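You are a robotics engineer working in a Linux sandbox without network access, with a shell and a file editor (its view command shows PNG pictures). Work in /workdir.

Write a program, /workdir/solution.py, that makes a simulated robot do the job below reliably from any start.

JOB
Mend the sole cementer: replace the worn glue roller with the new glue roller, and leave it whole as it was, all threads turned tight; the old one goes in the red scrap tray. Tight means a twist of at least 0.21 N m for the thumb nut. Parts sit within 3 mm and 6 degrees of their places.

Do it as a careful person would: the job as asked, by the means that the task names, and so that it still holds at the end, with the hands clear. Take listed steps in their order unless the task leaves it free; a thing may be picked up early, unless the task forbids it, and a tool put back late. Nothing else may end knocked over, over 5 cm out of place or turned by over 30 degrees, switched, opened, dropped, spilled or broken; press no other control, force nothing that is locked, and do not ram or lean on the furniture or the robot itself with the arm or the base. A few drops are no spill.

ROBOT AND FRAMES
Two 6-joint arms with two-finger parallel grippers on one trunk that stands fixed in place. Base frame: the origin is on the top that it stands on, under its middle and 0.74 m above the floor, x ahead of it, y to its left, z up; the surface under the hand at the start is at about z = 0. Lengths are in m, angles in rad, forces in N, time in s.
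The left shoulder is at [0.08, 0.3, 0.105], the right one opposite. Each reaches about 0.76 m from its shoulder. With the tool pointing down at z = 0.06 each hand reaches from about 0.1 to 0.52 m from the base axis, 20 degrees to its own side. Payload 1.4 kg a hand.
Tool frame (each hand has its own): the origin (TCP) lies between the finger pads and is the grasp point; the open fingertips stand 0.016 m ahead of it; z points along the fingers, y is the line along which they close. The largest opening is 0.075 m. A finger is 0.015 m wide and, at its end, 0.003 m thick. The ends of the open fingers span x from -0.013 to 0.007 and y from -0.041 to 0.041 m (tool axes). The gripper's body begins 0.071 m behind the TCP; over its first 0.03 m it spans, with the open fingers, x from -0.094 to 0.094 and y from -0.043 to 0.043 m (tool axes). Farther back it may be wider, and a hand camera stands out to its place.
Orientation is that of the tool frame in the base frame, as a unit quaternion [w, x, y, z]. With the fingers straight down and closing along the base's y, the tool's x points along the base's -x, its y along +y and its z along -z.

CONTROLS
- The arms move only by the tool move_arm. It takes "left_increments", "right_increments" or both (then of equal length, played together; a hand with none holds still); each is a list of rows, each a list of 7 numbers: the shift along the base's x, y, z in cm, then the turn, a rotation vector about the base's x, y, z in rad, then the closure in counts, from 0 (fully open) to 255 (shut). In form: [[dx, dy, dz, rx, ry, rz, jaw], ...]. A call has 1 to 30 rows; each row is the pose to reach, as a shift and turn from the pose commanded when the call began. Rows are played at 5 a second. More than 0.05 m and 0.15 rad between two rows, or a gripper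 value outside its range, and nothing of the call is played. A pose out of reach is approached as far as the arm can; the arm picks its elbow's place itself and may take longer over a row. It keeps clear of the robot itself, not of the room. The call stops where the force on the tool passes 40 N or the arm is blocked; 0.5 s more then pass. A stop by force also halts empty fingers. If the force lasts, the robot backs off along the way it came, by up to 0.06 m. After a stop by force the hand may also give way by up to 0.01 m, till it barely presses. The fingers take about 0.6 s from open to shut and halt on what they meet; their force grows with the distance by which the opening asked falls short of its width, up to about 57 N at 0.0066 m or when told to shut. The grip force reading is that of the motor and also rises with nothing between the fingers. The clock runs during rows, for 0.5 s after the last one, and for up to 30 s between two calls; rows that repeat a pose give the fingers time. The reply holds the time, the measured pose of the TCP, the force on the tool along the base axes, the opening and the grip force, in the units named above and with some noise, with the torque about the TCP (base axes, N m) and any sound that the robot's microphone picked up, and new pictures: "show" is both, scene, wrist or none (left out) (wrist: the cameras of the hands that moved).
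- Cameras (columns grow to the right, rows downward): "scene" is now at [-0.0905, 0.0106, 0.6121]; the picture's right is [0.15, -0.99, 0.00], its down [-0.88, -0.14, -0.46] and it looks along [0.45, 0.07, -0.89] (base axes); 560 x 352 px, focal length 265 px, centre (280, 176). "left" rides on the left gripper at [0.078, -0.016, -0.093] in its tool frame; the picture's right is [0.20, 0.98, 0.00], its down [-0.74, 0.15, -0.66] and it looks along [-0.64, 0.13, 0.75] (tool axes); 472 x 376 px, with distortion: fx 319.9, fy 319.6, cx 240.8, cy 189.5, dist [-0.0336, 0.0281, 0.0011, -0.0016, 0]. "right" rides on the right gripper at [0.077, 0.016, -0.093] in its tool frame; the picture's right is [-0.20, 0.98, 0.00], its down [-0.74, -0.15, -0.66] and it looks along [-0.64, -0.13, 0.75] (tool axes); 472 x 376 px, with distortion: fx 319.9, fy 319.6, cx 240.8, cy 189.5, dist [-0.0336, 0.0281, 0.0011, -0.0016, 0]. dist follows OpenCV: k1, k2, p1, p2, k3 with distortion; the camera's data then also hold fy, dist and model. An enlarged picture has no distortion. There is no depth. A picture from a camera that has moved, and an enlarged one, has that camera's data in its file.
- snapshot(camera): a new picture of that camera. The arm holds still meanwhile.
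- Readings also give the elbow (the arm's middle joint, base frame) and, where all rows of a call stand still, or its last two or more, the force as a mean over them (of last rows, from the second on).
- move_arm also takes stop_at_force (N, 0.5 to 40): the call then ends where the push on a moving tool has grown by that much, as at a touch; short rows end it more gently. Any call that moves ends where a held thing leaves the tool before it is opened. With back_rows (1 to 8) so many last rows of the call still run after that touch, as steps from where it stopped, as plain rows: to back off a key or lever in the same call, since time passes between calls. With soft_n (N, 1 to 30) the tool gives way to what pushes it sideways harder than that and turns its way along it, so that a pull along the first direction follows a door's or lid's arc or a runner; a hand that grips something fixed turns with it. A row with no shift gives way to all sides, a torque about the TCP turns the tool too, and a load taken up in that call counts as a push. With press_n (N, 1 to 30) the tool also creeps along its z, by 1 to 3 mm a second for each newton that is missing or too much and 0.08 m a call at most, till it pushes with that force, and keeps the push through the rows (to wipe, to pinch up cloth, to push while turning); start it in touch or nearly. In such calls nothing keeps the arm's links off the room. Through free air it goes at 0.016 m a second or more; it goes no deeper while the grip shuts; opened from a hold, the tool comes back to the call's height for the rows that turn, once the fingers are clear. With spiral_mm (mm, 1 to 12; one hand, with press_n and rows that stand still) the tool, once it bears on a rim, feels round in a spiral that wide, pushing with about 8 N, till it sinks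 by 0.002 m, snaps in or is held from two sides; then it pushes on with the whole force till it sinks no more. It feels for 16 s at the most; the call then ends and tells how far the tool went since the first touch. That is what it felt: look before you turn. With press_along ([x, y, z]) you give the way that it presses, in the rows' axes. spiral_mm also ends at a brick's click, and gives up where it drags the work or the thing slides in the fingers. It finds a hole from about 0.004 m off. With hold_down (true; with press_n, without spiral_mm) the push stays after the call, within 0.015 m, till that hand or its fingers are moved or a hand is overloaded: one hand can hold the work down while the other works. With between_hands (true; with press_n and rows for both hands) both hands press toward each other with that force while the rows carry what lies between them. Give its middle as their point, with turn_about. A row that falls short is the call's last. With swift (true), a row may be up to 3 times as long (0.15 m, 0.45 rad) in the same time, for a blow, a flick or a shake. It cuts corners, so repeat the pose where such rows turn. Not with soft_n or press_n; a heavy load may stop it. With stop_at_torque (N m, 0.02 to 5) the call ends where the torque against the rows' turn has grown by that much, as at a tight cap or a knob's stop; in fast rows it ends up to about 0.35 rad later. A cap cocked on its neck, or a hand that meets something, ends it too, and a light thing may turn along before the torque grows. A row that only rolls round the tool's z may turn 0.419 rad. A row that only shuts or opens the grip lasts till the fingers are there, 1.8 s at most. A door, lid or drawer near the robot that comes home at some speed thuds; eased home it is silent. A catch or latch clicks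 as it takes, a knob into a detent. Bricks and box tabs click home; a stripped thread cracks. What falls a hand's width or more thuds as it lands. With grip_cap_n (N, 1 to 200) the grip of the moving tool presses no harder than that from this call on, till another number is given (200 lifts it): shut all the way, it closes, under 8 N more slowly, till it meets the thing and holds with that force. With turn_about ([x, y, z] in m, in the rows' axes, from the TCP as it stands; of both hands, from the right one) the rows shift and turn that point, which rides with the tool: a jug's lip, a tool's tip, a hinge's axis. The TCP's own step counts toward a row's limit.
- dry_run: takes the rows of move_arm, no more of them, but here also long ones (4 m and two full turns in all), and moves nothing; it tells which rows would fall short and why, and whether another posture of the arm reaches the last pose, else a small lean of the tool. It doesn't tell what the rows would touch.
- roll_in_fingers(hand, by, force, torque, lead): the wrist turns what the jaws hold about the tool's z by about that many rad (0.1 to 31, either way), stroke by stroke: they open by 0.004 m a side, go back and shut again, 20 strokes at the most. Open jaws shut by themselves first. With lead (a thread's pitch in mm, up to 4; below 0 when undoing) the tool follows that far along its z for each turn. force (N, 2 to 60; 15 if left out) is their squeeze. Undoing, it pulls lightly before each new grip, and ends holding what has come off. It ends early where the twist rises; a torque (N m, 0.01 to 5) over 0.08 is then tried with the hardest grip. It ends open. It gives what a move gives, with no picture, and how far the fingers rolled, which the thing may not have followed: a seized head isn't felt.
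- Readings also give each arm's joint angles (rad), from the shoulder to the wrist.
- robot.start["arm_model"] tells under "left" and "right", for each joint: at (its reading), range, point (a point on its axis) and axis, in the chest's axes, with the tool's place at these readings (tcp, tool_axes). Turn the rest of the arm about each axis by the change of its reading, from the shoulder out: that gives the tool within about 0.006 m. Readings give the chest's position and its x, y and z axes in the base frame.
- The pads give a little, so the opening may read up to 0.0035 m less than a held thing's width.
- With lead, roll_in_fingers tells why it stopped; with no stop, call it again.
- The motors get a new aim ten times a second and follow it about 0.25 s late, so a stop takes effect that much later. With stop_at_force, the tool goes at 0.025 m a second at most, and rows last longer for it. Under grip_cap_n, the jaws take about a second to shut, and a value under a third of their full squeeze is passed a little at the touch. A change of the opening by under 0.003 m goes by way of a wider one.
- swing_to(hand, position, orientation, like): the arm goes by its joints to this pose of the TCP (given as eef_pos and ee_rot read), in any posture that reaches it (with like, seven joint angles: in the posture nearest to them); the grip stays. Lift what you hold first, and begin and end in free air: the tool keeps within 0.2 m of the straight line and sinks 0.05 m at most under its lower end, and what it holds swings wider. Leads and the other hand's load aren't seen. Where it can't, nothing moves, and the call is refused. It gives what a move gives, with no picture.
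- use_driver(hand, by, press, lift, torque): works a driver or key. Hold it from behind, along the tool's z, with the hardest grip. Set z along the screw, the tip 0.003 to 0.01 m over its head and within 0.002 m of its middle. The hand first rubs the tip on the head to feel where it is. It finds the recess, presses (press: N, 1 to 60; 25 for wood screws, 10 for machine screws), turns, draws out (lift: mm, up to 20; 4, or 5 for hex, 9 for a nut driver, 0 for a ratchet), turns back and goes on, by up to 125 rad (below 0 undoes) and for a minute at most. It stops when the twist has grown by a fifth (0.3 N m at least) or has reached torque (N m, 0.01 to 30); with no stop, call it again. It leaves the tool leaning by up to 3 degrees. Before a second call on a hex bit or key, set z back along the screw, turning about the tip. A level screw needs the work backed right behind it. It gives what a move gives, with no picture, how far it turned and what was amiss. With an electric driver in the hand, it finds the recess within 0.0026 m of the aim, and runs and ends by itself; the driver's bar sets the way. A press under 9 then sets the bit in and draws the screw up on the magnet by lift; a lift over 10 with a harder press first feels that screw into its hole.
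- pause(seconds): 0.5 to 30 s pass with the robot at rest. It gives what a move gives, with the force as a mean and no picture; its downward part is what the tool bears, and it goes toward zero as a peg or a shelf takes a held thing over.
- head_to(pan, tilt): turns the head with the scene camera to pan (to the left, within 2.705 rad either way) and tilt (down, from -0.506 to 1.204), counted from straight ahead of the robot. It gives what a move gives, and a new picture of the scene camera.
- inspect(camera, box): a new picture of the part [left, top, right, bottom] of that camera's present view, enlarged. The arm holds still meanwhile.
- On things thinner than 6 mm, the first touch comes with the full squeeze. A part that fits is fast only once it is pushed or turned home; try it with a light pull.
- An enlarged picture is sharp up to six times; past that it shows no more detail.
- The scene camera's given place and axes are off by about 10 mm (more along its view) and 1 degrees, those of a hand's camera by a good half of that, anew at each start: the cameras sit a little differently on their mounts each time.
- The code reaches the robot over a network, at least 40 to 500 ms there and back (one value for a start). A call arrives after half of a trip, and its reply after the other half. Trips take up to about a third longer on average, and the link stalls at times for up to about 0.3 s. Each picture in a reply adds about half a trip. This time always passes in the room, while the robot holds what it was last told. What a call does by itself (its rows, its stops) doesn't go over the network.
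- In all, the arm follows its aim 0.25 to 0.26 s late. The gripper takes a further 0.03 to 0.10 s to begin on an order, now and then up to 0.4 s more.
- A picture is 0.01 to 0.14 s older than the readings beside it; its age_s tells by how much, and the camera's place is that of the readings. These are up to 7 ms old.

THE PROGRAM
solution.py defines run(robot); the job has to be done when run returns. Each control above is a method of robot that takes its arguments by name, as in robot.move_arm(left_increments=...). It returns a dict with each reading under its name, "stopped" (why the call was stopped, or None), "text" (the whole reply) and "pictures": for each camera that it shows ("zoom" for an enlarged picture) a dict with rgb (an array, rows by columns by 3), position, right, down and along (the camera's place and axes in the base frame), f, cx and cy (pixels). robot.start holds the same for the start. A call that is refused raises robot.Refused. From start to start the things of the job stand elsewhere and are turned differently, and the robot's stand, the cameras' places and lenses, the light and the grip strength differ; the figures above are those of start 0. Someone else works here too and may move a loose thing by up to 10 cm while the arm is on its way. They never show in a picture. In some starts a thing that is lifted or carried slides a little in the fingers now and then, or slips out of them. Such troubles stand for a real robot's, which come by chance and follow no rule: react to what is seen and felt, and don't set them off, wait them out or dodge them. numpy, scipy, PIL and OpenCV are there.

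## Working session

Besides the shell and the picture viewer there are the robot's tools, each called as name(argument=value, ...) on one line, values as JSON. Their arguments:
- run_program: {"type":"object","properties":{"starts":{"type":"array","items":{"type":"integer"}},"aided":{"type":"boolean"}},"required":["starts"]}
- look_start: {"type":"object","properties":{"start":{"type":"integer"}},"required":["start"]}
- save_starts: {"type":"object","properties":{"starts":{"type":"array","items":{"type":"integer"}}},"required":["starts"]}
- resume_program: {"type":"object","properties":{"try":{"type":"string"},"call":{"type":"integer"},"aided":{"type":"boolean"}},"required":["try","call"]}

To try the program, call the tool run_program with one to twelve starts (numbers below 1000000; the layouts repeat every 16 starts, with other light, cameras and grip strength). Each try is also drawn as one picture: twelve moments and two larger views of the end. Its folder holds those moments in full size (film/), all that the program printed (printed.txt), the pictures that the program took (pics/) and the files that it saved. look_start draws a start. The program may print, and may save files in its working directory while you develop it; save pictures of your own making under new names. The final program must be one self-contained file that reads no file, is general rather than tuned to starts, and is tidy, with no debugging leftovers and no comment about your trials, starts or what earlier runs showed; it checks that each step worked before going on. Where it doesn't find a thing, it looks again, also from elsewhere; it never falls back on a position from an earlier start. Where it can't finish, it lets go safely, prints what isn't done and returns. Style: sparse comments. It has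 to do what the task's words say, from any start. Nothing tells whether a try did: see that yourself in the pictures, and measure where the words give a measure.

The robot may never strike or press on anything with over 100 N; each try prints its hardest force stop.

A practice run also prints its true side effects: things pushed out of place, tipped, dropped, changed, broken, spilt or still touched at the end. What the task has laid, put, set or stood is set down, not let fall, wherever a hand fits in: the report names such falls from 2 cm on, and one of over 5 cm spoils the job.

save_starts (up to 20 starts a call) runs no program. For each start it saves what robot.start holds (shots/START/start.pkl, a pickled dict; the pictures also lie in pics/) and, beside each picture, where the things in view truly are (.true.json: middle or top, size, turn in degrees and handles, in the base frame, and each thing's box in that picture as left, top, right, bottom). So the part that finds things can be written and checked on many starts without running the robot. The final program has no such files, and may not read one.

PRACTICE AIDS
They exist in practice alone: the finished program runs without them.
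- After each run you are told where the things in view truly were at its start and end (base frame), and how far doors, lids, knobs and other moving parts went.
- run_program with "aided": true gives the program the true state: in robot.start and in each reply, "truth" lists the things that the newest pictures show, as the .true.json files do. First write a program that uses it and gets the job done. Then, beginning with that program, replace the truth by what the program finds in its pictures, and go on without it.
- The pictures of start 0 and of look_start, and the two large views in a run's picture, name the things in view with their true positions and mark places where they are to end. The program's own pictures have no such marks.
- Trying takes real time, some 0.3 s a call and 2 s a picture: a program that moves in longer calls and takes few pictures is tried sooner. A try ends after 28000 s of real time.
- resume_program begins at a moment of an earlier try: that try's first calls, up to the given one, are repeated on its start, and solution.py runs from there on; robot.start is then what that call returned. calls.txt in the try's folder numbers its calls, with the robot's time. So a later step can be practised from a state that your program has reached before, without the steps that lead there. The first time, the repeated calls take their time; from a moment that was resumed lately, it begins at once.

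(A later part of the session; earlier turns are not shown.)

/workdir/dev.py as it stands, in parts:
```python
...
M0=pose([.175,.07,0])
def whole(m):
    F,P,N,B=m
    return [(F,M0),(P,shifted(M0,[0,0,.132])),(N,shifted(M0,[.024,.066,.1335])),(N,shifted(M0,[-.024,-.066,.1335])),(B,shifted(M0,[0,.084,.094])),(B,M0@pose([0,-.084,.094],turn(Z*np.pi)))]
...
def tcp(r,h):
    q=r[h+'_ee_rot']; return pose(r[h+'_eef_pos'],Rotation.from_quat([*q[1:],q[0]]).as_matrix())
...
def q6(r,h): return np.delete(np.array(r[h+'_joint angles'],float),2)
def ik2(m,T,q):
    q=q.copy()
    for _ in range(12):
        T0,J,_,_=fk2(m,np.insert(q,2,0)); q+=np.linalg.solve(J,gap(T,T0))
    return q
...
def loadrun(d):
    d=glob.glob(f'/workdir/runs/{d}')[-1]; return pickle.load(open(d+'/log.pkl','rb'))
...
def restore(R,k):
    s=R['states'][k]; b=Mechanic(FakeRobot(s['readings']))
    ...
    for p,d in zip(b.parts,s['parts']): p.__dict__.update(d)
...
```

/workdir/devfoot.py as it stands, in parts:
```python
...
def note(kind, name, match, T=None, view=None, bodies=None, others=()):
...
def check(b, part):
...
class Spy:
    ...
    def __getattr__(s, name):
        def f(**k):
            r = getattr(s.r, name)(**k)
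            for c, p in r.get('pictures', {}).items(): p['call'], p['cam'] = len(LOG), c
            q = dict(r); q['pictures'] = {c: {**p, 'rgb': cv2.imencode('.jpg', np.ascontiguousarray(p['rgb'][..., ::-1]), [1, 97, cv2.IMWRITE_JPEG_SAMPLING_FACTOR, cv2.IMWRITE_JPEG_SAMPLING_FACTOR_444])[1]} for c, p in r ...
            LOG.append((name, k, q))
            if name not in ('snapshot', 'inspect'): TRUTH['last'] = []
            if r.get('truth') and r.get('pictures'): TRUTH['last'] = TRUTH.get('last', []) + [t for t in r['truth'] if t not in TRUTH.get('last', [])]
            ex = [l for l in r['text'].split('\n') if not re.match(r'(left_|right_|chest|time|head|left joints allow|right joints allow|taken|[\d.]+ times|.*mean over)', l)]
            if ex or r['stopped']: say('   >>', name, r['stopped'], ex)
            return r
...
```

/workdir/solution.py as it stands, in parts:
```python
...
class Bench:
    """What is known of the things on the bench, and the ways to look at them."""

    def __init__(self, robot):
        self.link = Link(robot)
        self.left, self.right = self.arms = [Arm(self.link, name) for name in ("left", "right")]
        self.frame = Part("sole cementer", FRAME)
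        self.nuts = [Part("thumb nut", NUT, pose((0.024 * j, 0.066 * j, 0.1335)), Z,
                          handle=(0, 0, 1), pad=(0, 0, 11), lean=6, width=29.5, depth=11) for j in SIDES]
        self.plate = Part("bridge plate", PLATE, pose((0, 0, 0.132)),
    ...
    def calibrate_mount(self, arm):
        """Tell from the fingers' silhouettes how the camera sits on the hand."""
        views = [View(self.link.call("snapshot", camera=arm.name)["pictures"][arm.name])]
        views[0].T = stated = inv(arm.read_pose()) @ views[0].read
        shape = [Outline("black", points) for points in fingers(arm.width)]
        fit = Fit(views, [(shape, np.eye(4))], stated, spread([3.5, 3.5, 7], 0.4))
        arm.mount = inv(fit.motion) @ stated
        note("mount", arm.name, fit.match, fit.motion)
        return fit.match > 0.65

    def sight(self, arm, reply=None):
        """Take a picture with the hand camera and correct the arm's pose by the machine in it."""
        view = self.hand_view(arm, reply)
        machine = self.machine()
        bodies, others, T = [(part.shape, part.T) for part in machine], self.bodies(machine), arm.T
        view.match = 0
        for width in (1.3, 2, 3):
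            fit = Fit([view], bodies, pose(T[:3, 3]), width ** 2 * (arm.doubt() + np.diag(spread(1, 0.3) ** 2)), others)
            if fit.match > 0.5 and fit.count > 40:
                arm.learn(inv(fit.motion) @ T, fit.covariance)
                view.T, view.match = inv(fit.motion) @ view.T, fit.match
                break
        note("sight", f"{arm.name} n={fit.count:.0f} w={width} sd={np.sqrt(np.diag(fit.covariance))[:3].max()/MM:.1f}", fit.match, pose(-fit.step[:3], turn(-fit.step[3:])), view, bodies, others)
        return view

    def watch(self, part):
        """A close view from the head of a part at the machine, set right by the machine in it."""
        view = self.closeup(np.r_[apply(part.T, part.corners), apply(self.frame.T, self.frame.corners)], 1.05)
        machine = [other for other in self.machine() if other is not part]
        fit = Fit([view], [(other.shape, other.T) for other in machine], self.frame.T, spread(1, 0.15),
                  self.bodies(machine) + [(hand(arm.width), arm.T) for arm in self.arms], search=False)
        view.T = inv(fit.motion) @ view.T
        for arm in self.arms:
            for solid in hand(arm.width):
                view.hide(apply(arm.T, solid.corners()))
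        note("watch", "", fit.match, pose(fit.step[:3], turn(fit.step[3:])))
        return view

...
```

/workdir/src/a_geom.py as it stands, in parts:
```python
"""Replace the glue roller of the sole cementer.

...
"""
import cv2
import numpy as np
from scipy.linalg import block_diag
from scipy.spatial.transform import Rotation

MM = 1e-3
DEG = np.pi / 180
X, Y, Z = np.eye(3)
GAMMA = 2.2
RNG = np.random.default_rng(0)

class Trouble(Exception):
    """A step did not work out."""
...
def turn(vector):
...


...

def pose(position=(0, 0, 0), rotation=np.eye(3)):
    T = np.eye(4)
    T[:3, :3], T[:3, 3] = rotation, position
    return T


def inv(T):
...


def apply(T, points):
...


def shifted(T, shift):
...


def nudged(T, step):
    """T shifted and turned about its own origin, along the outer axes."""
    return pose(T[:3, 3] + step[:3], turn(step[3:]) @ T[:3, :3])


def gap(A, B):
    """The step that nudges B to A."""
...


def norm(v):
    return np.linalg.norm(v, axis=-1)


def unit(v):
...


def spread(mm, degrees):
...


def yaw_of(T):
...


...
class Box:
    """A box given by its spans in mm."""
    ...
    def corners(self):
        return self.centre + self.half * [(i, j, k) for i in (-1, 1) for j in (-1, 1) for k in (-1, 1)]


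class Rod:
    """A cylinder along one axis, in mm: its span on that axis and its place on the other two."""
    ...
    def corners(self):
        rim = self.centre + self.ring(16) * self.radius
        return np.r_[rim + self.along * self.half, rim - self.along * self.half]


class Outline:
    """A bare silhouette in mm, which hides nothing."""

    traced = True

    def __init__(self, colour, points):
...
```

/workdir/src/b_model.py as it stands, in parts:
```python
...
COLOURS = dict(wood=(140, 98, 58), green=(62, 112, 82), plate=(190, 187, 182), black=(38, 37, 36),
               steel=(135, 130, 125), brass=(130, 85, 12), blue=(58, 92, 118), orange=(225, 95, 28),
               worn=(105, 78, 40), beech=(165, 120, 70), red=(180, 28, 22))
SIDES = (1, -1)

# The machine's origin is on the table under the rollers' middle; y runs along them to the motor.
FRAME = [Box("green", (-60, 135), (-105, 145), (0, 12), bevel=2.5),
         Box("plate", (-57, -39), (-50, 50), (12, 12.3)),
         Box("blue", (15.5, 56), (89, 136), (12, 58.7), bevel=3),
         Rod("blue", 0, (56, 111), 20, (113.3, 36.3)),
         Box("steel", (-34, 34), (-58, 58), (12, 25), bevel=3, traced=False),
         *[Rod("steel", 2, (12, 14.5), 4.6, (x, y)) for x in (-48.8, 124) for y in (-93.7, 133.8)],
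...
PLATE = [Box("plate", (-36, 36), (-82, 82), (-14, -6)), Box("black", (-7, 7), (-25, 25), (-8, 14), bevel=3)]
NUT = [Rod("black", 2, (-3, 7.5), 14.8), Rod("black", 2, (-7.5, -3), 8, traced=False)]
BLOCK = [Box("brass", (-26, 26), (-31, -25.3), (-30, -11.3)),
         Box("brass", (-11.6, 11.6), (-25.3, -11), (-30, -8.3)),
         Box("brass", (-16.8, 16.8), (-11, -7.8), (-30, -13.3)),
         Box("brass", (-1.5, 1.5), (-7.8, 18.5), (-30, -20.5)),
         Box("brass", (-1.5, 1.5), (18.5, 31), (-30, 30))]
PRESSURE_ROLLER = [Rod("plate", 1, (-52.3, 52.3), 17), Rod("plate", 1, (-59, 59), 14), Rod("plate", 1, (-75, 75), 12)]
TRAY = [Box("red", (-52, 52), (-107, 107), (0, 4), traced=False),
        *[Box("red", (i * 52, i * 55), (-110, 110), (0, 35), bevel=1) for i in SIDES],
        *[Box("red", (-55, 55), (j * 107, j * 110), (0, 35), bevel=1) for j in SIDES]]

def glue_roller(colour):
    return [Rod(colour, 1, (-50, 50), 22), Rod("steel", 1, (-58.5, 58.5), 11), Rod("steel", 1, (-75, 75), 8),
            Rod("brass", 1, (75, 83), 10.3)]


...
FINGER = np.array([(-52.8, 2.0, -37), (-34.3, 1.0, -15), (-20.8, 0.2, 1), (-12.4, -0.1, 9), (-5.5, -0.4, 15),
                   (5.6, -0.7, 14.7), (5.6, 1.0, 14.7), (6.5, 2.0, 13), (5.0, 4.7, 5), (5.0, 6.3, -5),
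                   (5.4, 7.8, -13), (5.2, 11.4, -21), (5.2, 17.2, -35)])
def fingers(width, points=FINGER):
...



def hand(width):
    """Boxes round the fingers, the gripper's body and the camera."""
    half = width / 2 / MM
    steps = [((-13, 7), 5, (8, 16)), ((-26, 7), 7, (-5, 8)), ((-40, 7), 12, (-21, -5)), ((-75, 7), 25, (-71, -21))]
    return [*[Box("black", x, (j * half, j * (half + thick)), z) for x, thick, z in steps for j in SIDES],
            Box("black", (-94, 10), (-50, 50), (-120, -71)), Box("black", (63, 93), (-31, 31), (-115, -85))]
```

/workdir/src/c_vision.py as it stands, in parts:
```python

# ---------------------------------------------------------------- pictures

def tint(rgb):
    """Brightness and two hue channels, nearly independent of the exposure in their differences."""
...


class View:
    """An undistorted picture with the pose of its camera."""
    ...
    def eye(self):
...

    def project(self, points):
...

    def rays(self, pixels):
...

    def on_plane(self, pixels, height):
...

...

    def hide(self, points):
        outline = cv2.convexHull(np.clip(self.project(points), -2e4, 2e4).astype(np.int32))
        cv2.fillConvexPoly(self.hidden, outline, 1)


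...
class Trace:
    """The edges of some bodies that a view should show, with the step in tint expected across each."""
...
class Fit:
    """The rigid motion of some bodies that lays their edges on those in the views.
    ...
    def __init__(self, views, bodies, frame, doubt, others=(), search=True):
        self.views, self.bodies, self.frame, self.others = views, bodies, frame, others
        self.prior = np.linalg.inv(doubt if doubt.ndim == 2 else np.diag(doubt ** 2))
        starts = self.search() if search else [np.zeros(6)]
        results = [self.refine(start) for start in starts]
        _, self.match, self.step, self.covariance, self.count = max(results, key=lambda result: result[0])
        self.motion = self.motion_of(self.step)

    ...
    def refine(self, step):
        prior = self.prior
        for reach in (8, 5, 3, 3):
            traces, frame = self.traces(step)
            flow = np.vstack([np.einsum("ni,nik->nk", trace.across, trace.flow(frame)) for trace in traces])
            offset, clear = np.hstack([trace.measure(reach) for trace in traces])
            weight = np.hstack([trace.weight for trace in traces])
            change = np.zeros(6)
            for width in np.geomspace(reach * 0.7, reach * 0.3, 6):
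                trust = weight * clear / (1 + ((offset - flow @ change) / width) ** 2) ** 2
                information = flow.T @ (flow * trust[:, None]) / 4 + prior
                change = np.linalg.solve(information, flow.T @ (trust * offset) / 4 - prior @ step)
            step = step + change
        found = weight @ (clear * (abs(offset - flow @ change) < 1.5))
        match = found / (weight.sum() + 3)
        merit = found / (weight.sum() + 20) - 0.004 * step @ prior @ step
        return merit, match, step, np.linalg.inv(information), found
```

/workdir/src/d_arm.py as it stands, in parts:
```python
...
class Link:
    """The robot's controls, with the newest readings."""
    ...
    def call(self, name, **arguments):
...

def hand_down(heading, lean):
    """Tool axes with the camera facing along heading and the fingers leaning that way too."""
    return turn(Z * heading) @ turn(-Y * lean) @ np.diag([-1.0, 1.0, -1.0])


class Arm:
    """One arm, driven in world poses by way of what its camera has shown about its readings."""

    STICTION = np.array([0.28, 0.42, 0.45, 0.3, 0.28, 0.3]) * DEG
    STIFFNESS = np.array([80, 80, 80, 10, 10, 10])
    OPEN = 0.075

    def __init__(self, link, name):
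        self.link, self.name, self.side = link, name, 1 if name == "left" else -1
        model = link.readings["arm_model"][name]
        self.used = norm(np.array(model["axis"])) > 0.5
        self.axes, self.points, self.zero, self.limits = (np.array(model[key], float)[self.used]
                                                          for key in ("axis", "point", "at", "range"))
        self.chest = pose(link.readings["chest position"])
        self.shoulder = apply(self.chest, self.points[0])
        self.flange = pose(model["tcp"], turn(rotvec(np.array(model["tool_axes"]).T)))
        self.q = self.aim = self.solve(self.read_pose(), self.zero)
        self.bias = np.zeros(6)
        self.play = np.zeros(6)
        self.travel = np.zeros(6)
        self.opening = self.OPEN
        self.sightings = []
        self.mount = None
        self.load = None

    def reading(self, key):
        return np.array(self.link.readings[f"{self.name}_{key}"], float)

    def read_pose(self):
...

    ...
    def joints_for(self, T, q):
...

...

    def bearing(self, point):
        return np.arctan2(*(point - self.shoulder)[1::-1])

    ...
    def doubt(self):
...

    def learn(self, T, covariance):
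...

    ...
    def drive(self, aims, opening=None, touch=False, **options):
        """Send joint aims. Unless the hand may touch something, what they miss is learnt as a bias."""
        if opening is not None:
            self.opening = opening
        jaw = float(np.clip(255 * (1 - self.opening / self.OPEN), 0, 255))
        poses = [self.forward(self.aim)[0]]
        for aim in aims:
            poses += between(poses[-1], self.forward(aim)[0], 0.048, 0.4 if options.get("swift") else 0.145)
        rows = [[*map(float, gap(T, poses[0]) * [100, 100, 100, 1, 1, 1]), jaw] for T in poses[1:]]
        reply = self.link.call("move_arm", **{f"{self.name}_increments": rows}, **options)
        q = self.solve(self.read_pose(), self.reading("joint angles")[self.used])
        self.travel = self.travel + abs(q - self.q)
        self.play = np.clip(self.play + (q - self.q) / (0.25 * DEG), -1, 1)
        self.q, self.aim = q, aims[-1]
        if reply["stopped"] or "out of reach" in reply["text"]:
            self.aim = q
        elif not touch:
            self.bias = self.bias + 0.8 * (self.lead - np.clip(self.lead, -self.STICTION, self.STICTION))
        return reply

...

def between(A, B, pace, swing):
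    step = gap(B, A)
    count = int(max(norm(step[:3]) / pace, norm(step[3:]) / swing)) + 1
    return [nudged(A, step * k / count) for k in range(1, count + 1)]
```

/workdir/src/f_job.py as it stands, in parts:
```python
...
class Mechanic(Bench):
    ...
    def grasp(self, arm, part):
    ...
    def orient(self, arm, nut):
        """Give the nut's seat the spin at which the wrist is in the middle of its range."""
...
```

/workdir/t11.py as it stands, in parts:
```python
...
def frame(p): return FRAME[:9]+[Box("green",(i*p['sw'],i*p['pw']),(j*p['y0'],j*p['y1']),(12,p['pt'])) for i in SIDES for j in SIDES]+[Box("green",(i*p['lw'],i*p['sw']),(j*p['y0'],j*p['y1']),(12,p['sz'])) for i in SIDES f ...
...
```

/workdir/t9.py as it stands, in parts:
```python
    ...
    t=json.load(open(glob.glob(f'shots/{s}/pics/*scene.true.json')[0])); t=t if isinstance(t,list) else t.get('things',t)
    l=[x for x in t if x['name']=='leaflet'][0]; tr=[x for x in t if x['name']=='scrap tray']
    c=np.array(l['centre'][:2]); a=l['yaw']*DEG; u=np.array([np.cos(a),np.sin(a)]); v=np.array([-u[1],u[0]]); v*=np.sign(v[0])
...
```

View /workdir/tmp/a.png

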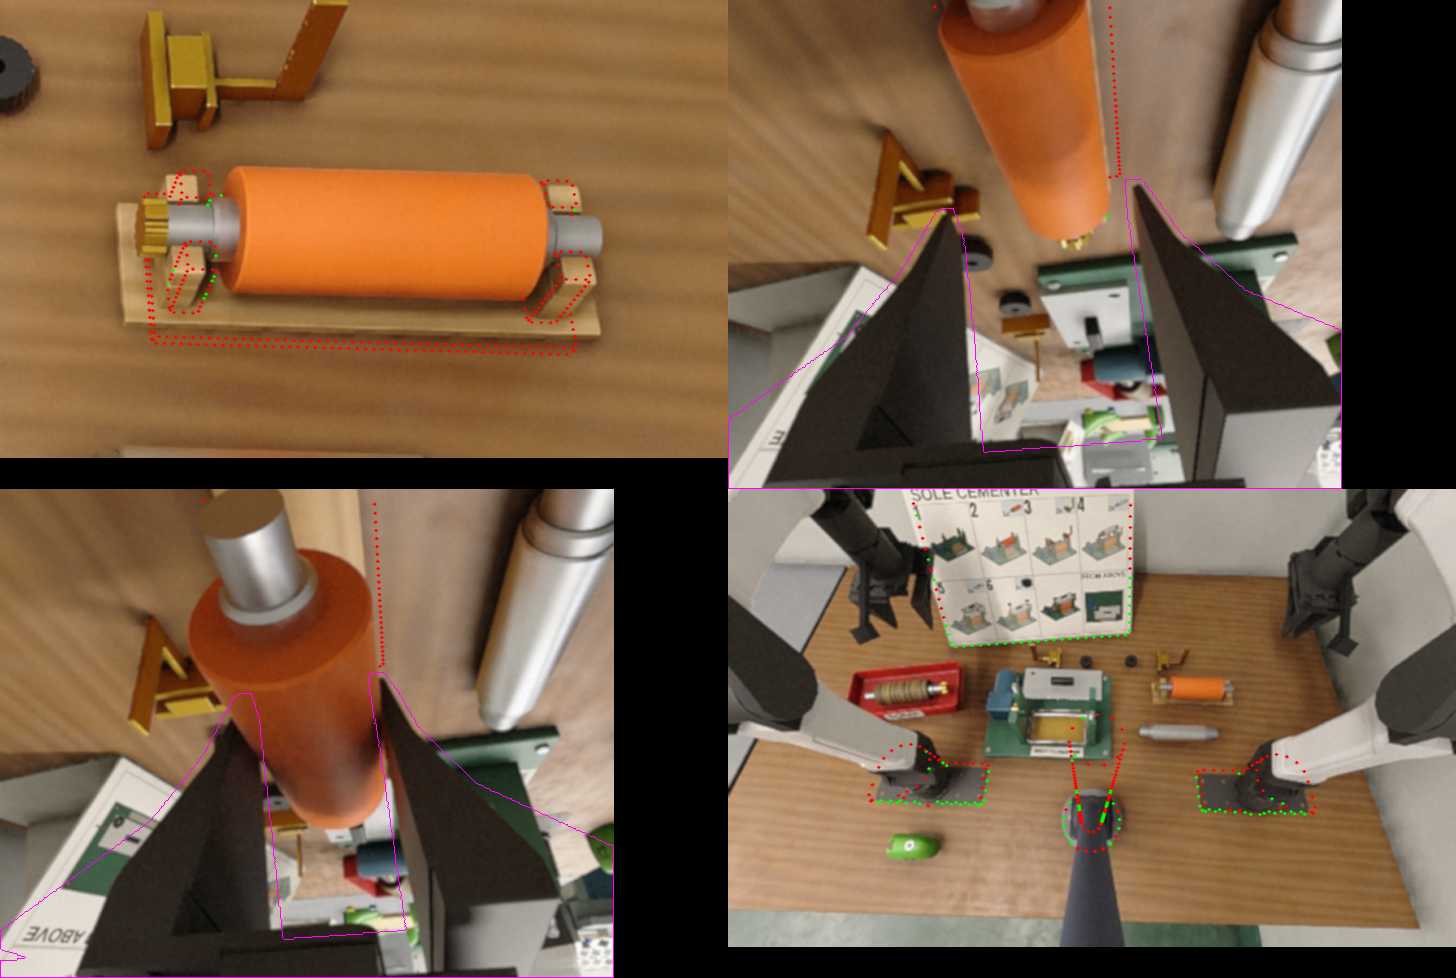

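```bash
cd /workdir; python3 - <<'E'
from dev import *
for s in range(100,112):
    R=loadrun(f'015_start{s}'); out=[]
    for h,k in (('left',2),('right',5)):
        if k not in R['states']: continue
        a=R['states'][k]['call']; q=np.array([q6(r,h) for n,kk,r in R['log'][a+6:a+66] if n=='move_arm'])
        out.append(f"{h} j4max {q[:,3].max():.2f} j6 {q[:,5].min():.2f} {q[:,5].max():.2f}")
    print(s,*out,R['start']['arm_model']['right']['range'][4])
R=loadrun('015_start107'); b=restore(R,7)
for arm,nut in zip(b.arms,b.nuts):
    b.orient(arm,nut); arm.sightings=[]
    for lean in (0,6,12):
        nut.lean=lean*DEG
        print(arm.name,lean,np.array([arm.joints_for(M0@shifted(nut.seat,Z*.018)@pose(rotation=turn(Z*h*DEG))@b.grasp(arm,nut),arm.zero)[3] for h in (-88,-70,-50,0,50,70,88)]))
E
```

```text
100 left j4max 1.46 j6 -1.50 1.36 right j4max 1.45 j6 -1.44 1.48 [-1.53589, 1.53589]
101 left j4max 1.51 j6 -1.39 1.48 [-1.53589, 1.53589]
102 left j4max 1.41 j6 -1.32 1.49 right j4max 1.42 j6 -1.40 1.51 [-1.53589, 1.53589]
103 left j4max 1.44 j6 -1.33 1.51 right j4max 1.47 j6 -1.42 1.49 [-1.53589, 1.53589]
104 left j4max 1.45 j6 -1.46 1.38 right j4max 1.53 j6 -1.47 1.46 [-1.53589, 1.53589]
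105 left j4max 1.44 j6 -1.51 1.34 right j4max 1.49 j6 -1.44 1.48 [-1.53589, 1.53589]
106 left j4max 1.45 j6 -1.40 1.44 right j4max 1.47 j6 -1.44 1.47 [-1.53589, 1.53589]
107 left j4max 1.42 j6 -1.40 1.44 right j4max 1.45 j6 -1.45 1.46 [-1.53589, 1.53589]
108 left j4max 1.44 j6 -1.50 1.34 right j4max 1.41 j6 -1.35 1.56 [-1.53589, 1.53589]
109 left j4max 1.39 j6 -1.45 1.38 right j4max 1.45 j6 -1.38 1.54 [-1.53589, 1.53589]
110 left j4max 1.47 j6 -1.37 1.48 right j4max 1.41 j6 -1.44 1.47 [-1.53589, 1.53589]
111 left j4max 1.41 j6 -1.46 1.37 right j4max 1.48 j6 -1.51 1.40 [-1.53589, 1.53589]
left 0 [1.49 1.48 1.47 1.47 1.47 1.48 1.48]
left 6 [1.49 1.46 1.43 1.39 1.42 1.45 1.48]
left 12 [1.51 1.45 1.38 1.3  1.37 1.43 1.49]
right 0 [1.49 1.51 1.52 1.54 1.52 1.5  1.49]
right 6 [1.48 1.46 1.44 1.41 1.44 1.47 1.5 ]
right 12 [1.48 1.42 1.35 1.29 1.37 1.44 1.51]
```

```bash
cd /workdir
cat t8.py | head -30; cat > t15.py <<'E'
from dev import *
for s in (102,106,107,111):
    R=loadrun(f'015_start{s}')
    for h in ('left','right'):
        m=R['start']['arm_model'][h]; C=tcp(R['start'],h); q=q6(R['start'],h); rows=[]
        for n,k,r in R['log']:
            if n!='move_arm' or h+'_increments' not in k: continue
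            inc=np.array(k[h+'_increments']); P=[C]+[nudged(C,x[:6]*[.01,.01,.01,1,1,1]) for x in inc]
            qn=ik2(m,tcp(r,h),q6(r,h))
            if r['stopped'] or 'out of reach' in r['text']: C=tcp(r,h); q=qn; continue
            C=P[-1]; a=ik2(m,C,qn); a0=ik2(m,P[max(-3,-len(P))],qn)
            if inc[-1,6]<250: rows.append(np.r_[a-qn,a-a0,qn-q,len(inc)])
            q=qn
        rows=np.array(rows); L,D,M=rows[:,:6]/DEG,rows[:,6:12]/DEG,rows[:,12:18]/DEG
        out=[]
        for j in range(6):
            up=(D[:,j]>.3)&(M[:,j]>.4); dn=(D[:,j]<-.3)&(M[:,j]<-.4)
            out.append("%5.2f(%.2f) %5.2f(%.2f)"%(L[up,j].mean(),L[up,j].std(),L[dn,j].mean(),L[dn,j].std()))
        print(s,h[0],' | '.join(out))
E
python3 t15.py; python3 - <<'E'
from dev import *
from scipy.spatial import ConvexHull
for nm,S in (('block',BLOCK),('plate',PLATE)):
    P=np.vstack([s.corners() for s in S]); v=np.array([s.half.prod() for s in S]); c=(v@np.array([s.centre for s in S]))/v.sum(); print(nm,c/MM)
    d=unit(RNG.normal(size=(600,3)))
    for k in range(1500):
        e=unit(d+RNG.normal(size=d.shape)*.02*(1-k/1520)); better=((P-c)@e.T).max(0)<((P-c)@d.T).max(0); d[better]=e[better]
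    u,n=np.unique(np.round(d*25).astype(int),axis=0,return_counts=True)
    for a,b in zip(u,n):
        if b>2: x=unit(d[(np.round(d*25)==a).all(1)].mean(0)); print(x,b,'h %.1f'%(((P-c)@x).max()/MM))
E
```

```text
from dev import *
class FakeLink:
    def __init__(s,r): s.readings=dict(r)
def cmd_track(R,h):
    L=FakeLink(R['start']); a=Arm(L,h); C=a.read_pose(); qc=a.q.copy(); q=a.q.copy(); out=[]
    for i,(name,k,r) in enumerate(R['log']):
        L.readings.update(r)
        if name=='move_arm' and h+'_increments' in k:
            rows=k[h+'_increments']
            for row in rows:
                C2=nudged(C,np.array(row[:6])*[.01,.01,.01,1,1,1]); qc=a.solve(C2,qc)
            C=C2; q=a.solve(a.read_pose(),qc); out.append((i+1,len(rows),qc.copy(),q.copy(),r))
    return a,out
if __name__=='__main__':
    R=loadrun(sys.argv[1]); h=sys.argv[2]; a,out=cmd_track(R,h); pq=pc=a.q
    for i,n,qc,q,r in out:
        print(i,n,'%.1f'%r['time'],'dc',(qc-pc)/DEG,'dq',(q-pq)/DEG,'c-q',(qc-q)/DEG); pq,pc=q,qc
102 l  0.29(0.16) -0.32(0.08) |  0.57(0.21) -0.37(0.27) |  0.37(0.31) -0.71(0.28) |  0.49(0.22) -0.52(0.45) |  0.32(0.19) -0.49(0.18) |  0.34(0.27) -0.42(0.18)
102 r  0.29(0.07) -0.23(0.14) |  0.33(0.24) -0.60(0.19) |  0.33(0.19) -0.42(0.24) |  0.33(0.26) -0.48(0.17) |  0.42(0.15) -0.47(0.14) |  0.46(0.13) -0.31(0.20)
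106 l  0.31(0.28) -0.22(0.20) |  0.50(0.32) -0.36(0.30) |  0.38(0.27) -0.59(0.47) |  0.31(0.25) -0.53(0.32) |  0.38(0.13) -0.41(0.13) |  0.25(0.31) -0.34(0.41)
106 r  0.32(0.16) -0.28(0.15) |  0.48(0.19) -0.55(0.43) |  0.53(0.34) -0.44(0.53) |  0.07(0.28) -0.46(0.29) |  0.38(0.17) -0.41(0.15) |  0.38(0.23) -0.19(0.26)
107 l  0.21(0.16) -0.01(0.19) |  0.53(0.30) -0.42(0.20) |  0.40(0.16) -0.63(0.22) |  0.36(0.22) -0.45(0.22) |  0.38(0.16) -0.37(0.16) |  0.55(0.41) -0.39(0.26)
107 r  0.34(0.13) -0.22(0.16) |  0.47(0.17) -0.59(0.22) |  0.45(0.17) -0.44(0.34) |  0.08(0.32) -0.48(0.24) |  0.30(0.09) -0.28(0.17) |  0.61(0.28) -0.16(0.32)
111 l  0.29(0.23) -0.09(0.18) |  0.46(0.23) -0.32(0.22) |  0.25(0.18) -0.55(0.29) |  0.30(0.34) -0.27(0.30) |  0.46(0.20) -0.32(0.12) |  0.38(0.63) -0.36(0.58)
111 r  0.23(0.15) -0.29(0.12) |  0.44(0.23) -0.63(0.35) |  0.48(0.29) -0.48(0.33) |  0.17(0.19) -0.37(0.24) |  0.31(0.14) -0.47(0.20) |  0.33(0.19) -0.22(0.22)
block [  0.   -13.91 -17.68]
[-0.92  0.4  -0.  ] 143 h 19.3
[ 0. -1.  0.] 64 h 17.1
[-0.   -0.64  0.77] 113 h 15.9
[-0. -0. -1.] 161 h 12.3
[-0.  1. -0.] 3 h 44.9
[ 0.92  0.4  -0.  ] 116 h 19.3
plate [ 0.    0.   -8.18]
[-1.  0.  0.] 12 h 36.0
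[-0.57  0.    0.82] 77 h 22.2
[ 0. -1.  0.] 3 h 82.0
[-0.  0. -1.] 251 h 5.8
[-0. -0.  1.] 128 h 22.2
[ 0.57 -0.    0.82] 100 h 22.2
[ 1. -0.  0.] 12 h 36.0
```

```bash
cd /workdir; cp -r src tmp/src_v1; python3 - <<'E'
s=open('src/a_geom.py').read()
s=s.replace('''import cv2
import numpy as np
from scipy.linalg import block_diag
''','''from collections import namedtuple
from functools import lru_cache
from itertools import product

import cv2
import numpy as np
from scipy.linalg import block_diag
from scipy.ndimage import maximum_filter1d
''')
s=s.replace('''def pose(position''','''def angle(a, b):
    return np.arctan2(norm(np.cross(a, b)), a @ b)


def swing(a, b, short=0.0):
    """The least turn that takes one direction to another, or stops short of it by an angle."""
    return turn(unit(np.cross(a, b) + 1e-7 * X) * max(angle(a, b) - short, 0))


def pose(position''')
s=s.replace('''def nudged(T''','''def spun(T, vector):
    return T @ pose(rotation=turn(vector))


def nudged(T''')
s=s.replace('''def norm(v):''','''def between(A, B, pace, arc):
    step = gap(B, A)
    count = int(max(norm(step[:3]) / pace, norm(step[3:]) / arc)) + 1
    return [nudged(A, step * k / count) for k in range(1, count + 1)]


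def norm(v):''')
s=s.replace('''        return self.centre + self.half * [(i, j, k) for i in (-1, 1) for j in (-1, 1) for k in (-1, 1)]
''','''        return self.centre + self.half * CUBE

    def surface(self, pitch):
        return self.centre + self.half * shell(self.half, pitch)
''')
s=s.replace('''        return np.r_[rim + self.along * self.half, rim - self.along * self.half]
''','''        return np.r_[rim + self.along * self.half, rim - self.along * self.half]

    def surface(self, pitch):
        half = np.where(self.along, self.half, self.radius)
        grid = shell(half, pitch)
        flat = grid * (1 - self.along)
        return self.centre + half * (grid * self.along + unit(flat) * abs(flat).max(1, keepdims=True))
''')
s=s.replace('''GAMMA = 2.2
''','''SIDES = (1, -1)
CUBE = np.array(list(product(SIDES, repeat=3)))
GAMMA = 2.2
''')
s=s.rstrip('\n')+'''


def shell(half, pitch):
    """A grid on the faces of the unit cube, as fine as a box of these half sizes needs."""
    grid = np.stack(np.meshgrid(*(np.linspace(-1, 1, int(2 * h / pitch) + 2) for h in half)), -1).reshape(-1, 3)
    return grid[abs(grid).max(1) == 1]


class Relief:
    """The height of some parts over the table, grown sideways by a margin."""

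    CELL, CORNER, SIZE = 0.002, (-0.3, -0.7), np.array([550, 700])

    def __init__(self, parts, margin=CELL):
        heights = np.zeros(self.SIZE, np.float32)
        for part in parts:
            points = apply(part.T, part.surface)
            np.maximum.at(heights, self.cells(points), points[:, 2].astype(np.float32))
        size = 2 * round(margin / self.CELL) + 1
        self.heights = cv2.dilate(heights, cv2.getStructuringElement(cv2.MORPH_ELLIPSE, (size, size)))

    def cells(self, points):
        index = np.clip(np.rint((points[..., :2] - self.CORNER) / self.CELL), 0, self.SIZE - 1).astype(int)
        return index[..., 0], index[..., 1]

    def under(self, points):
        return self.heights[self.cells(points)]

    def headroom(self, points):
        return (points[..., 2] - self.under(points)).min(-1)

'''
open('src/a_geom.py','w').write(s)

s=open('src/b_model.py').read()
s=s.replace("SIDES = (1, -1)\n","").replace('red=(180, 28, 22))','red=(180, 28, 22), paper=(200, 190, 172))')
s=s.replace('''

def glue_roller(colour):''','''CRADLE = [Box("beech", (-24, 24), (-85, 85), (0, 5), traced=False),
          *[Box("beech", (-13, 13), (j * 64, j * 69), (5, 22), traced=False) for j in SIDES],
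          *[Box("beech", (i * 13, i * 20), (j * 60, j * 71), (5, 37), traced=False) for i in SIDES for j in SIDES]]
LEAFLET = [Box("paper", (-163, 163), (-210, 210), (-1, 0))]
STAND = [Rod("black", 2, (0, 40), 50),
         *[Box("black", (24, 96), (j * 200, j * 400), (0, 12)) for j in SIDES],
         *[Rod("black", 2, (0, 160), 50, (60, j * 300)) for j in SIDES]]


def glue_roller(colour):''')
s=s[:s.index("\n\n\ndef hand(width)")].rstrip('\n')+'''


def hand(width, hollow=True):
    """Boxes round the fingers, the gripper's body and the camera; width in mm."""
    boxes = [Box("black", (-98, 9), (-max(width / 2 + 30, 45), max(width / 2 + 30, 45)), (-150, -60)),
             Box("black", (60, 95), (-32, 32), (-122, -82))]
    levels = [16, 13, 9, 5, 0, -6, -13, -21, -29, -37, -45, -52, -56, -60]
    for front, back in zip(levels, levels[1:]):
        length = np.interp(back, (-60, -52, -37, -15, 1, 9, 16), (98, 75, 53, 34, 21, 13, 5))
        thick = np.interp(back, (-60, -35, -13, 5, 16), (28, 17.5, 8, 4.7, 2))
        boxes += [Box("black", (-length, 7), (j * width / 2 * hollow, j * (width / 2 + thick)), (front, back))
                  for j in SIDES]
    return boxes


@lru_cache(maxsize=None)
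def hand_surface(width, hollow=True):
    return np.vstack([box.surface(0.006) for box in hand(width, hollow)])


def hand_down(heading, lean):
    """Tool axes with the camera facing along heading and the fingers leaning that way too."""
    return turn(Z * heading) @ turn(-Y * lean) @ np.diag([-1.0, 1.0, -1.0])


# The tool's pose in a part's frame, and the part's thickness between the pads in mm.
Grip = namedtuple("Grip", "tool width")


class Thing:
    """Something on the bench, at the pose T once it has been found."""

    axis = None         # the axis that it is round about
    twofold = False     # whether it looks the same after a half turn
    lies = (-Z,)        # its directions that can point down at rest, by their distance from upright
    riders = ()         # the parts that sit in it when it is looked for

    def __init__(self, name, shape, marks=(), **traits):
        """marks are its patches of colour: name, middle and size in mm."""
        self.name, self.shape, self.marks = name, shape, marks
        self.corners = np.vstack([solid.corners() for solid in shape])
        self.surface = np.vstack([solid.surface(0.003) for solid in shape])
        self.T = self.last = None
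        self.seated = False
        vars(self).update(traits)

    def attitudes(self):
        return self.lies

    def bodies(self, T):
        return [(self.shape, T)] + [(shape, T @ seat) for shape, seat in self.riders]

    def lose(self):
        self.T, self.last, self.seated = None, self.last if self.T is None else self.T, False

    def resting(self, T, floor=0.0):
        return shifted(T, Z * (floor - apply(T, self.corners)[:, 2].min()))

    def aligned(self, T, like):
        """T spun about the thing's own axis to come nearest to another pose."""
        if self.axis is None:
            return T
        return pose(T[:3, 3], swing(like[:3, :3] @ self.axis, T[:3, :3] @ self.axis) @ like[:3, :3])

    def spins(self, T):
        if self.axis is None:
            return [T]
        return [spun(T, self.axis * degrees * DEG) for degrees in sorted(range(-165, 181, 15), key=abs)]


class Part(Thing):
    """A part that an arm takes from its seat in the machine's frame to a spot beside it, and back."""

    pinches = ()        # where it can be held: point, closing direction and thickness; the usual one first
    pad = (-4, 0, 8)    # the point of the tool that goes there
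    lean = 20           # of the hand in the usual grip, in degrees
    gates = ()          # heights above its seat at which it enters something narrow
    weight = 0.0

    def __init__(self, name, shape, marks, arm, seat, spot, side=None):
        super().__init__(name, shape, marks)
        self.arm, self.seat, self.spot = arm, seat, np.array(spot) * MM
        self.centroid = np.mean([solid.centre for solid in shape[:3]], axis=0)
        self.usual = self.grip(self.pinches[0], side or arm.side, self.lean)
        self.held = None

    def attitudes(self):
        axes = [X] if self.axis is not None else [X, Y]
        return [*self.lies, *(turn(axis * side * degrees * DEG) @ -Z
                              for degrees, axis, side in product((17, 34, 51, 68), axes, SIDES))]

    def grip(self, pinch, side, lean):
        point, across, width = pinch
        R = swing(X, across) @ hand_down(-side * np.pi / 2, lean * DEG)
        return Grip(pose((point - R @ self.pad) * MM, R), width)

    def grips(self):
        return [self.grip(*choice) for choice in product(self.pinches, SIDES, range(-180, 180, 4))]


class Nut(Part):
    axis, lies = Z, (-Z, Y, -Y, Z)
    pinches = [((0, 0, z), X, 29.5) for z in (1, 3, -2)]
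    pad, lean, gates = (0, 0, 11), 10, (0.011,)
    PITCH, THREAD = 1.25 * MM, 7.5 * MM
    slack, tight = 0.0, False

    def __init__(self, arm, spot):
        seat = pose((0.024 * arm.side, 0.066 * arm.side, 0.1335))
        super().__init__("thumb nut", NUT, [("black", (0, 0, 2), 28)], arm, seat, spot)


class Plate(Part):
    twofold = True
    pinches = [((0, y, 4), X, 14) for y in (0, 14, -14)]
    pad, lean, gates, weight = (-3, 0, 10), 10, (0.019,), 2.0

    def __init__(self, arm, spot):
        super().__init__("bridge plate", PLATE, [("plate", (0, 0, -8), 100)], arm, pose(Z * 0.132), spot)


class Block(Part):
    lies = unit(np.array([-Z, -Y, (0, -0.64, 0.77), (0.92, 0.4, 0), (-0.92, 0.4, 0)]))
    pinches = [*[((0, 25, z), X, 3) for z in (13, 24, -8)], *[((0, y, -17), X, 52) for y in (-16, -28)],
               *[((x, -19.4, -14), Y, 23) for x in (17, -17)], *[((x, -17, -19), Z, 22) for x in (12, -12)]]
    pad, gates, weight = (-3, 0, 3), (0.054,), 1.2

    def __init__(self, arm, spot):
        seat = pose((0, 0.084 * arm.side, 0.094), np.diag([arm.side, arm.side, 1]))
        super().__init__("gap block", BLOCK, [("brass", (0, -18, -17), 35)], arm, seat, spot, side=1)


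class PressureRoller(Part):
    axis, twofold = Y, True
    pinches = [((0, y, 0), X, 34) for y in (0, 15, -15, 30, -30)]
    gates, weight = (0.028,), 4.3

    def __init__(self, arm, spot):
        super().__init__("pressure roller", PRESSURE_ROLLER, [("steel", (0, 0, 0), 60)], arm, pose(Z * 0.098), spot)


class GlueRoller(Part):
    axis = Y
    pinches = [((0, y, 0), X, 44) for y in (0, 15, -15, 30, -30)]
    gates, weight = (0.074, 0.020), 3.9

    def __init__(self, state, arm, spot):
        marks = dict(new=[("orange", (0, 0, 0), 68)],
                     worn=[("brass", (0, 79, 0), 14), ("steel", (0, -63, 0), 19), ("steel", (0, 63, 0), 19)])
        shape = glue_roller("orange" if state == "new" else "worn")
        super().__init__(f"{state} glue roller", shape, marks[state], arm, pose(Z * 0.052), spot)

'''
open('src/b_model.py','w').write(s)

s=open('src/c_vision.py').read()
s=s.replace("_, self.match, self.step, self.covariance, self.count = max(results, key=lambda result: result[0])\n",
"_, self.step, self.covariance, self.count, self.expected = max(results, key=lambda result: result[0])\n        self.match = self.count / (self.expected + 3)\n")
s=s.replace("        match = found / (weight.sum() + 3)\n","").replace("return merit, match, step, np.linalg.inv(information), found","return merit, step, np.linalg.inv(information), found, weight.sum()")
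s=s.replace('''    def hide(self, points):
        outline = cv2.convexHull(np.clip(self.project(points), -2e4, 2e4).astype(np.int32))
        cv2.fillConvexPoly(self.hidden, outline, 1)
''','''    def cover(self, clouds, grow=0):
        """A mask of the convex hulls of some clouds of points, grown by so many pixels."""
        mask = np.zeros_like(self.hidden)
        for points in clouds:
            cv2.fillConvexPoly(mask, cv2.convexHull(np.clip(self.project(points), -2e4, 2e4).astype(np.int32)), 1)
        return cv2.dilate(mask, np.ones((2 * grow + 1, 2 * grow + 1)))
''')
open('src/c_vision.py','w').write(s)

s=open('src/d_arm.py').read()
s=s[:s.index("def hand_down")]+s[s.index("class Arm"):]
s=s[:s.index("\n\ndef between")]+"\n"
s=s.replace("[0.28, 0.42, 0.45, 0.3, 0.28, 0.3]","[0.28, 0.47, 0.47, 0.35, 0.35, 0.33]")
s=s.replace("self.bias + 0.8 * (self.lead","self.bias + 0.6 * (self.lead")
s=s.replace('''            self.bias = self.bias + 0.6 * (self.lead - np.clip(self.lead, -self.STICTION, self.STICTION))
        return reply
''','''            self.bias = self.bias + 0.6 * (self.lead - np.clip(self.lead, -self.STICTION, self.STICTION))
        if self.load and self.width < 0.6 * self.load_width:
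            self.load.T = self.T @ self.load.held
            self.load.lose()
            name, self.load = self.load.name, None
            raise Trouble(f"the {name} slipped out of the fingers")
        return reply
''')
s=s.replace('''        self.load = None

''','''        self.load, self.load_width = None, 0

''')
s=s.replace('''    def bearing(self, point):''','''    def limbs(self):
        """Clouds of points round the arm's links and its hand."""
        joints = [self.shoulder * (1, 1, 0.5), self.reading("elbow"), apply(self.T, (-0.045, 0, -0.25)),
                  apply(self.T, (-0.045, 0, -0.17))]
        ball = np.r_[unit(CUBE), np.eye(3), -np.eye(3)] * 0.06
        return [*(np.r_[a + ball, b + ball] for a, b in zip(joints, joints[1:])),
                *(apply(self.T, box.corners()) for box in hand(self.width / MM))]

    def bearing(self, point):''')
s=s.replace('''        joints = [self.shoulder * (1, 1, 0.5), self.reading("elbow"), apply(self.T, (-0.045, 0, -0.25)),
                  apply(self.T, (-0.045, 0, -0.17))]''','''        T = self.T
        joints = [self.shoulder, self.reading("elbow"), *apply(T, [(-0.045, 0, -0.25), (-0.045, 0, -0.19)])]''').replace("apply(self.T, box.corners()) for box in hand(","apply(T, box.corners()) for box in hand(")
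open('src/d_arm.py','w').write(s)
E
cat > src/e_world.py <<'E'

# ---------------------------------------------------------------- looking

def colour_mask(view, colour):
    r, g, b = np.moveaxis(view.rgb + 5, -1, 0)
    grey = (r < 1.4 * b) & (g < 1.12 * r) & (b < 1.3 * r)
    level = np.median(r)
    return dict(green=(g > 1.25 * r) & (g > 1.1 * b), red=(r > 2.4 * g) & (g < 1.5 * b),
                orange=(r > 1.85 * g) & (g > 1.7 * b), brass=(g > 2.6 * b) & (r < 2.2 * g),
                black=grey & (r < 0.6 * level), plate=grey & (r > 0.8 * level), paper=grey & (r > 0.8 * level),
                steel=grey & (r > 0.6 * level))[colour].astype(np.uint8)


Patch = namedtuple("Patch", "oddness view ray mark")


class Bench:
    """What is known of the things on the bench, and the ways to look at them."""

    def __init__(self, robot):
        self.link = Link(robot)
        left, right = self.arms = [Arm(self.link, name) for name in ("left", "right")]
        self.worn, self.new = GlueRoller("worn", left, (172, 130)), GlueRoller("new", right, (-30, -235))
        self.nuts = [Nut(left, (170, -50)), Nut(right, (170, -145))]
        self.upper = [Block(right, (172, -235)), Block(left, (172, 40)), PressureRoller(right, (0, -235)),
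                      Plate(left, (100, -3)), *self.nuts]
        self.frame = Thing("sole cementer", FRAME, [("green", (37, 20, 12), 170)],
                           riders=[(part.shape, part.seat) for part in (self.worn, *self.upper)])
        self.cradle = Thing("cradle", CRADLE, [("orange", (0, 0, 30), 68)], riders=[(self.new.shape, pose(Z * 0.03))])
        self.tray = Thing("scrap tray", TRAY, [("red", (0, 0, 15), 155)], twofold=True)
        self.leaflet = Thing("leaflet", LEAFLET, [("paper", (0, 0, 0), 300)], lies=[turn(Y * 54 * DEG) @ -Z])
        self.stand = Thing("robot", STAND, T=np.eye(4))
        self.loose = [self.tray, self.worn, self.new, *self.upper]
        self.parts = [self.frame, self.cradle, self.leaflet, self.stand, *self.loose]
        self.head_error = np.eye(4)
        self.wide = View(robot.start["pictures"]["scene"])

    def known(self, without=()):
        for arm in self.arms:
            if arm.load:
                arm.load.T = arm.T @ arm.load.held
        return [thing for thing in self.parts if thing.T is not None and thing not in without]

    def bodies(self, without=()):
        return [(thing.shape, thing.T) for thing in self.known(without)]

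    def home(self, part):
        return self.frame.T @ part.seat

    def misfit(self, part):
        """How far a part is from its seat, in the machine's axes."""
        return gap(part.aligned(inv(self.frame.T) @ part.T, part.seat), part.seat)

    def head_view(self, picture):
        view = View(picture)
        view.T = view.read @ self.head_error
        view.hidden = view.cover([cloud for arm in self.arms for cloud in arm.limbs()])
        return view

    def face(self, point):
        way = point - self.wide.eye
        pan, tilt = np.arctan2(way[1], way[0]), min(np.arctan2(-way[2], norm(way[:2])), 1.2)
        self.wide = self.head_view(self.link.call("head_to", pan=float(pan), tilt=float(tilt))["pictures"]["scene"])
        return self.wide

    def closeup(self, points, margin=1.1):
        pixels, size = self.wide.project(points), self.wide.size
        half = size / 2 * np.clip((np.ptp(pixels, axis=0) * margin / size).max(), 1 / 6, 1)
        middle = np.clip((pixels.min(0) + pixels.max(0)) / 2, half, size - half)
        box = [int(round(edge)) for edge in (*(middle - half), *(middle + half))]
        return self.head_view(self.link.call("inspect", camera="scene", box=box)["pictures"]["zoom"])

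    def hand_view(self, arm):
        view = View(self.link.call("snapshot", camera=arm.name)["pictures"][arm.name])
        view.T = arm.mount
        root = np.r_[FINGER[[0, 12]], [(-75, 2, -62), (6, 45, -62)]]
        pieces = FINGER[3:9], FINGER[[1, 3, 8, 10]], FINGER[[0, 1, 10, 11]], FINGER[[0, 11, 12]], root
        clouds = [points * MM for piece in pieces for points in fingers(arm.width, np.r_[piece, piece * [1, 0, 1]])]
        view.hidden = view.cover([*clouds, list(product((-0.1, 0), (-0.1, 0.1), [-0.064]))], 3)
        view.T = arm.T @ arm.mount
        return view

    def calibrate_mount(self, arm):
        """Tell from the fingers' silhouettes how the camera sits on the hand."""
        view = View(self.link.call("snapshot", camera=arm.name)["pictures"][arm.name])
        view.T = stated = inv(arm.read_pose()) @ view.read
        shape = [Outline("black", points) for points in fingers(arm.width)]
        fit = Fit([view], [(shape, np.eye(4))], stated, spread([3.5, 3.5, 7], 0.4))
        arm.mount = inv(fit.motion) @ stated
        note("mount", arm.name, fit.match, fit.motion)
        return fit.match > 0.65

    def landmarks(self, but=None):
        """The bodies of the frame and of the parts that sit in it, and those of all else."""
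        machine = [self.frame] + [part for part in self.loose if part.seated and part is not but]
        return [(part.shape, part.T) for part in machine], self.bodies(machine)

    def sight(self, arm):
        """Take a picture with the hand camera and correct the arm's pose by the machine in it."""
        view, T = self.hand_view(arm), arm.T
        bodies, others = self.landmarks()
        for width in (1.3, 2, 3):
            fit = Fit([view], bodies, pose(T[:3, 3]), width ** 2 * (arm.doubt() + np.diag(spread(1, 0.3) ** 2)), others)
            if fit.match > 0.5 and fit.count > 40:
                arm.learn(inv(fit.motion) @ T, fit.covariance)
                view.T = inv(fit.motion) @ view.T
                break
        note("sight", f"{arm.name} n={fit.count:.0f} w={width} sd={np.sqrt(np.diag(fit.covariance))[:3].max()/MM:.1f}", fit.match, pose(-fit.step[:3], turn(-fit.step[3:])), view, bodies, others)
        return view

    def watch(self, part):
        """A close view from the head of a part at the machine, set right by the machine in it."""
        view = self.closeup(np.r_[apply(part.T, part.corners), apply(self.frame.T, self.frame.corners)], 1.05)
        bodies, others = self.landmarks(part)
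        fit = Fit([view], bodies, self.frame.T, spread(1, 0.15), others, search=False)
        view.T = inv(fit.motion) @ view.T
        note("watch", "", fit.match, pose(fit.step[:3], turn(fit.step[3:])))
        return view

    def measure(self, thing, views, doubt):
        """Fit a thing to the views; tell whether it was there."""
        others, fit = self.bodies([thing]), None
        for width in (1, 3):
            again = Fit(views, [(thing.shape, thing.T)], pose(thing.T[:3, 3], self.frame.T[:3, :3]), width * doubt, others)
            if not fit or again.match > fit.match + 0.05:
                fit = again
            if fit.match > 0.75:
                break
        found = fit.match > 0.42 and fit.count > 8
        for view in views:
            note("measure", f"{thing.name} n={fit.count:.0f}", fit.match, pose(fit.step[:3], turn(fit.step[3:])), view, [(thing.shape, fit.motion @ thing.T)], others)
        if found:
            thing.T = thing.aligned(fit.motion @ thing.T, thing.T)
            for arm in self.arms:
                if arm.load is thing:
                    thing.held = inv(arm.T) @ thing.T
        check(self, thing)
        return found or fit.expected < 12

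    def expect(self, thing, views, doubt):
        if not self.measure(thing, views, doubt):
            raise Trouble(f"the {thing.name} is not where it was")

    def patches(self, view, thing):
        """Patches of a thing's colours that nothing known accounts for."""
        found = []
        for mark in thing.marks:
            colour, _, size = mark
            alike = [apply(T, solid.corners()) for shape, T in self.bodies([thing]) for solid in shape
                     if solid.colour == "paper" or norm(tint(COLOURS[solid.colour]) - tint(COLOURS[colour])) < 0.15]
            mask = colour_mask(view, colour) & (1 - view.hidden) & (1 - view.cover(alike, 3))
            _, _, stats, centres = cv2.connectedComponentsWithStats(cv2.morphologyEx(mask, cv2.MORPH_CLOSE, np.ones((5, 5))))
            for area, centre, spot in list(zip(stats[:, 4], centres, view.on_plane(centres, 0.03)))[1:]:
                oddness = abs(np.log(area / (size * MM * view.f / norm(spot - view.eye)) ** 2))
                if oddness < 2.2 and abs(spot[0] - 0.25) < 0.4 and abs(spot[1]) < 0.65:
                    far = 0 if thing.last is None else norm(spot[:2] - thing.last[:2, 3]) / 0.2
                    found.append(Patch(oddness + far, view, view.rays(centre)[0], mark))
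        return found

    def guesses(self, view, thing, patch, down, ground, others):
        """Poses of a thing at rest that put its mark on a patch, with how well their edges fit."""
        _, middle, size = patch.mark
        line = view.eye + np.outer((np.arange(0.19, 0, -0.003) - view.eye[2]) / patch.ray[2], patch.ray)
        points = np.r_[thing.corners, thing.surface[::len(thing.surface) // 300 + 1]] - np.multiply(middle, MM)
        yaws = np.arange(-90, 90, 12) if thing.twofold else np.arange(-180, 180, 12)
        if thing.axis is not None and abs(thing.axis @ down) > 0.99:
            yaws = [0]
        for yaw in yaws:
            R = turn(Z * (yaw * DEG + (yaw_of(thing.last) if thing.twofold and thing.last is not None else 0))) @ swing(down, -Z)
            clear = ground.headroom(line[:, None] + points @ R.T) > 0.0015
            for point in line[1:][clear[:-1] & ~clear[1:]]:
                T = pose(point - R @ middle * MM, R)
                trace = Trace(view, thing.bodies(T), others)
                if len(trace.points) > 10:
                    tries = RNG.standard_normal((500, 6)) * spread([2 + size / 8, 2 + size / 8, 0], [3, 3, 5])
                    scores = trace.scores(pose(point), tries, 4) / (trace.weight[:260].sum() + 10)
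                    step = tries[scores.argmax()]
                    yield scores.max(), thing.aligned(pose(point + step[:3], turn(step[3:])) @ pose(-point) @ T, T)

    def find(self, view, thing, patch):
        """The pose of a thing that best explains a patch, with its match."""
        others, ground = self.bodies([thing]), Relief(self.known([thing]))
        results = [(0, None)]
        for down in thing.attitudes():
            guesses = sorted(self.guesses(view, thing, patch, down, ground, others), key=lambda guess: -guess[0])
            for _, T in guesses[:3]:
                fit = Fit([view], thing.bodies(T), pose(T[:3, 3]), spread([6, 6, 5], 5), others)
                results.append((fit.count / (fit.expected + 10), thing.aligned(fit.motion @ T, T)))
        match, T = max(results, key=lambda result: result[0])
        note("find", f"{thing.name} odd={patch.oddness:.1f}", match, T, view, thing.bodies(T) if T is not None else None, others)
        return match, T

E
```

```text
(no output)
```

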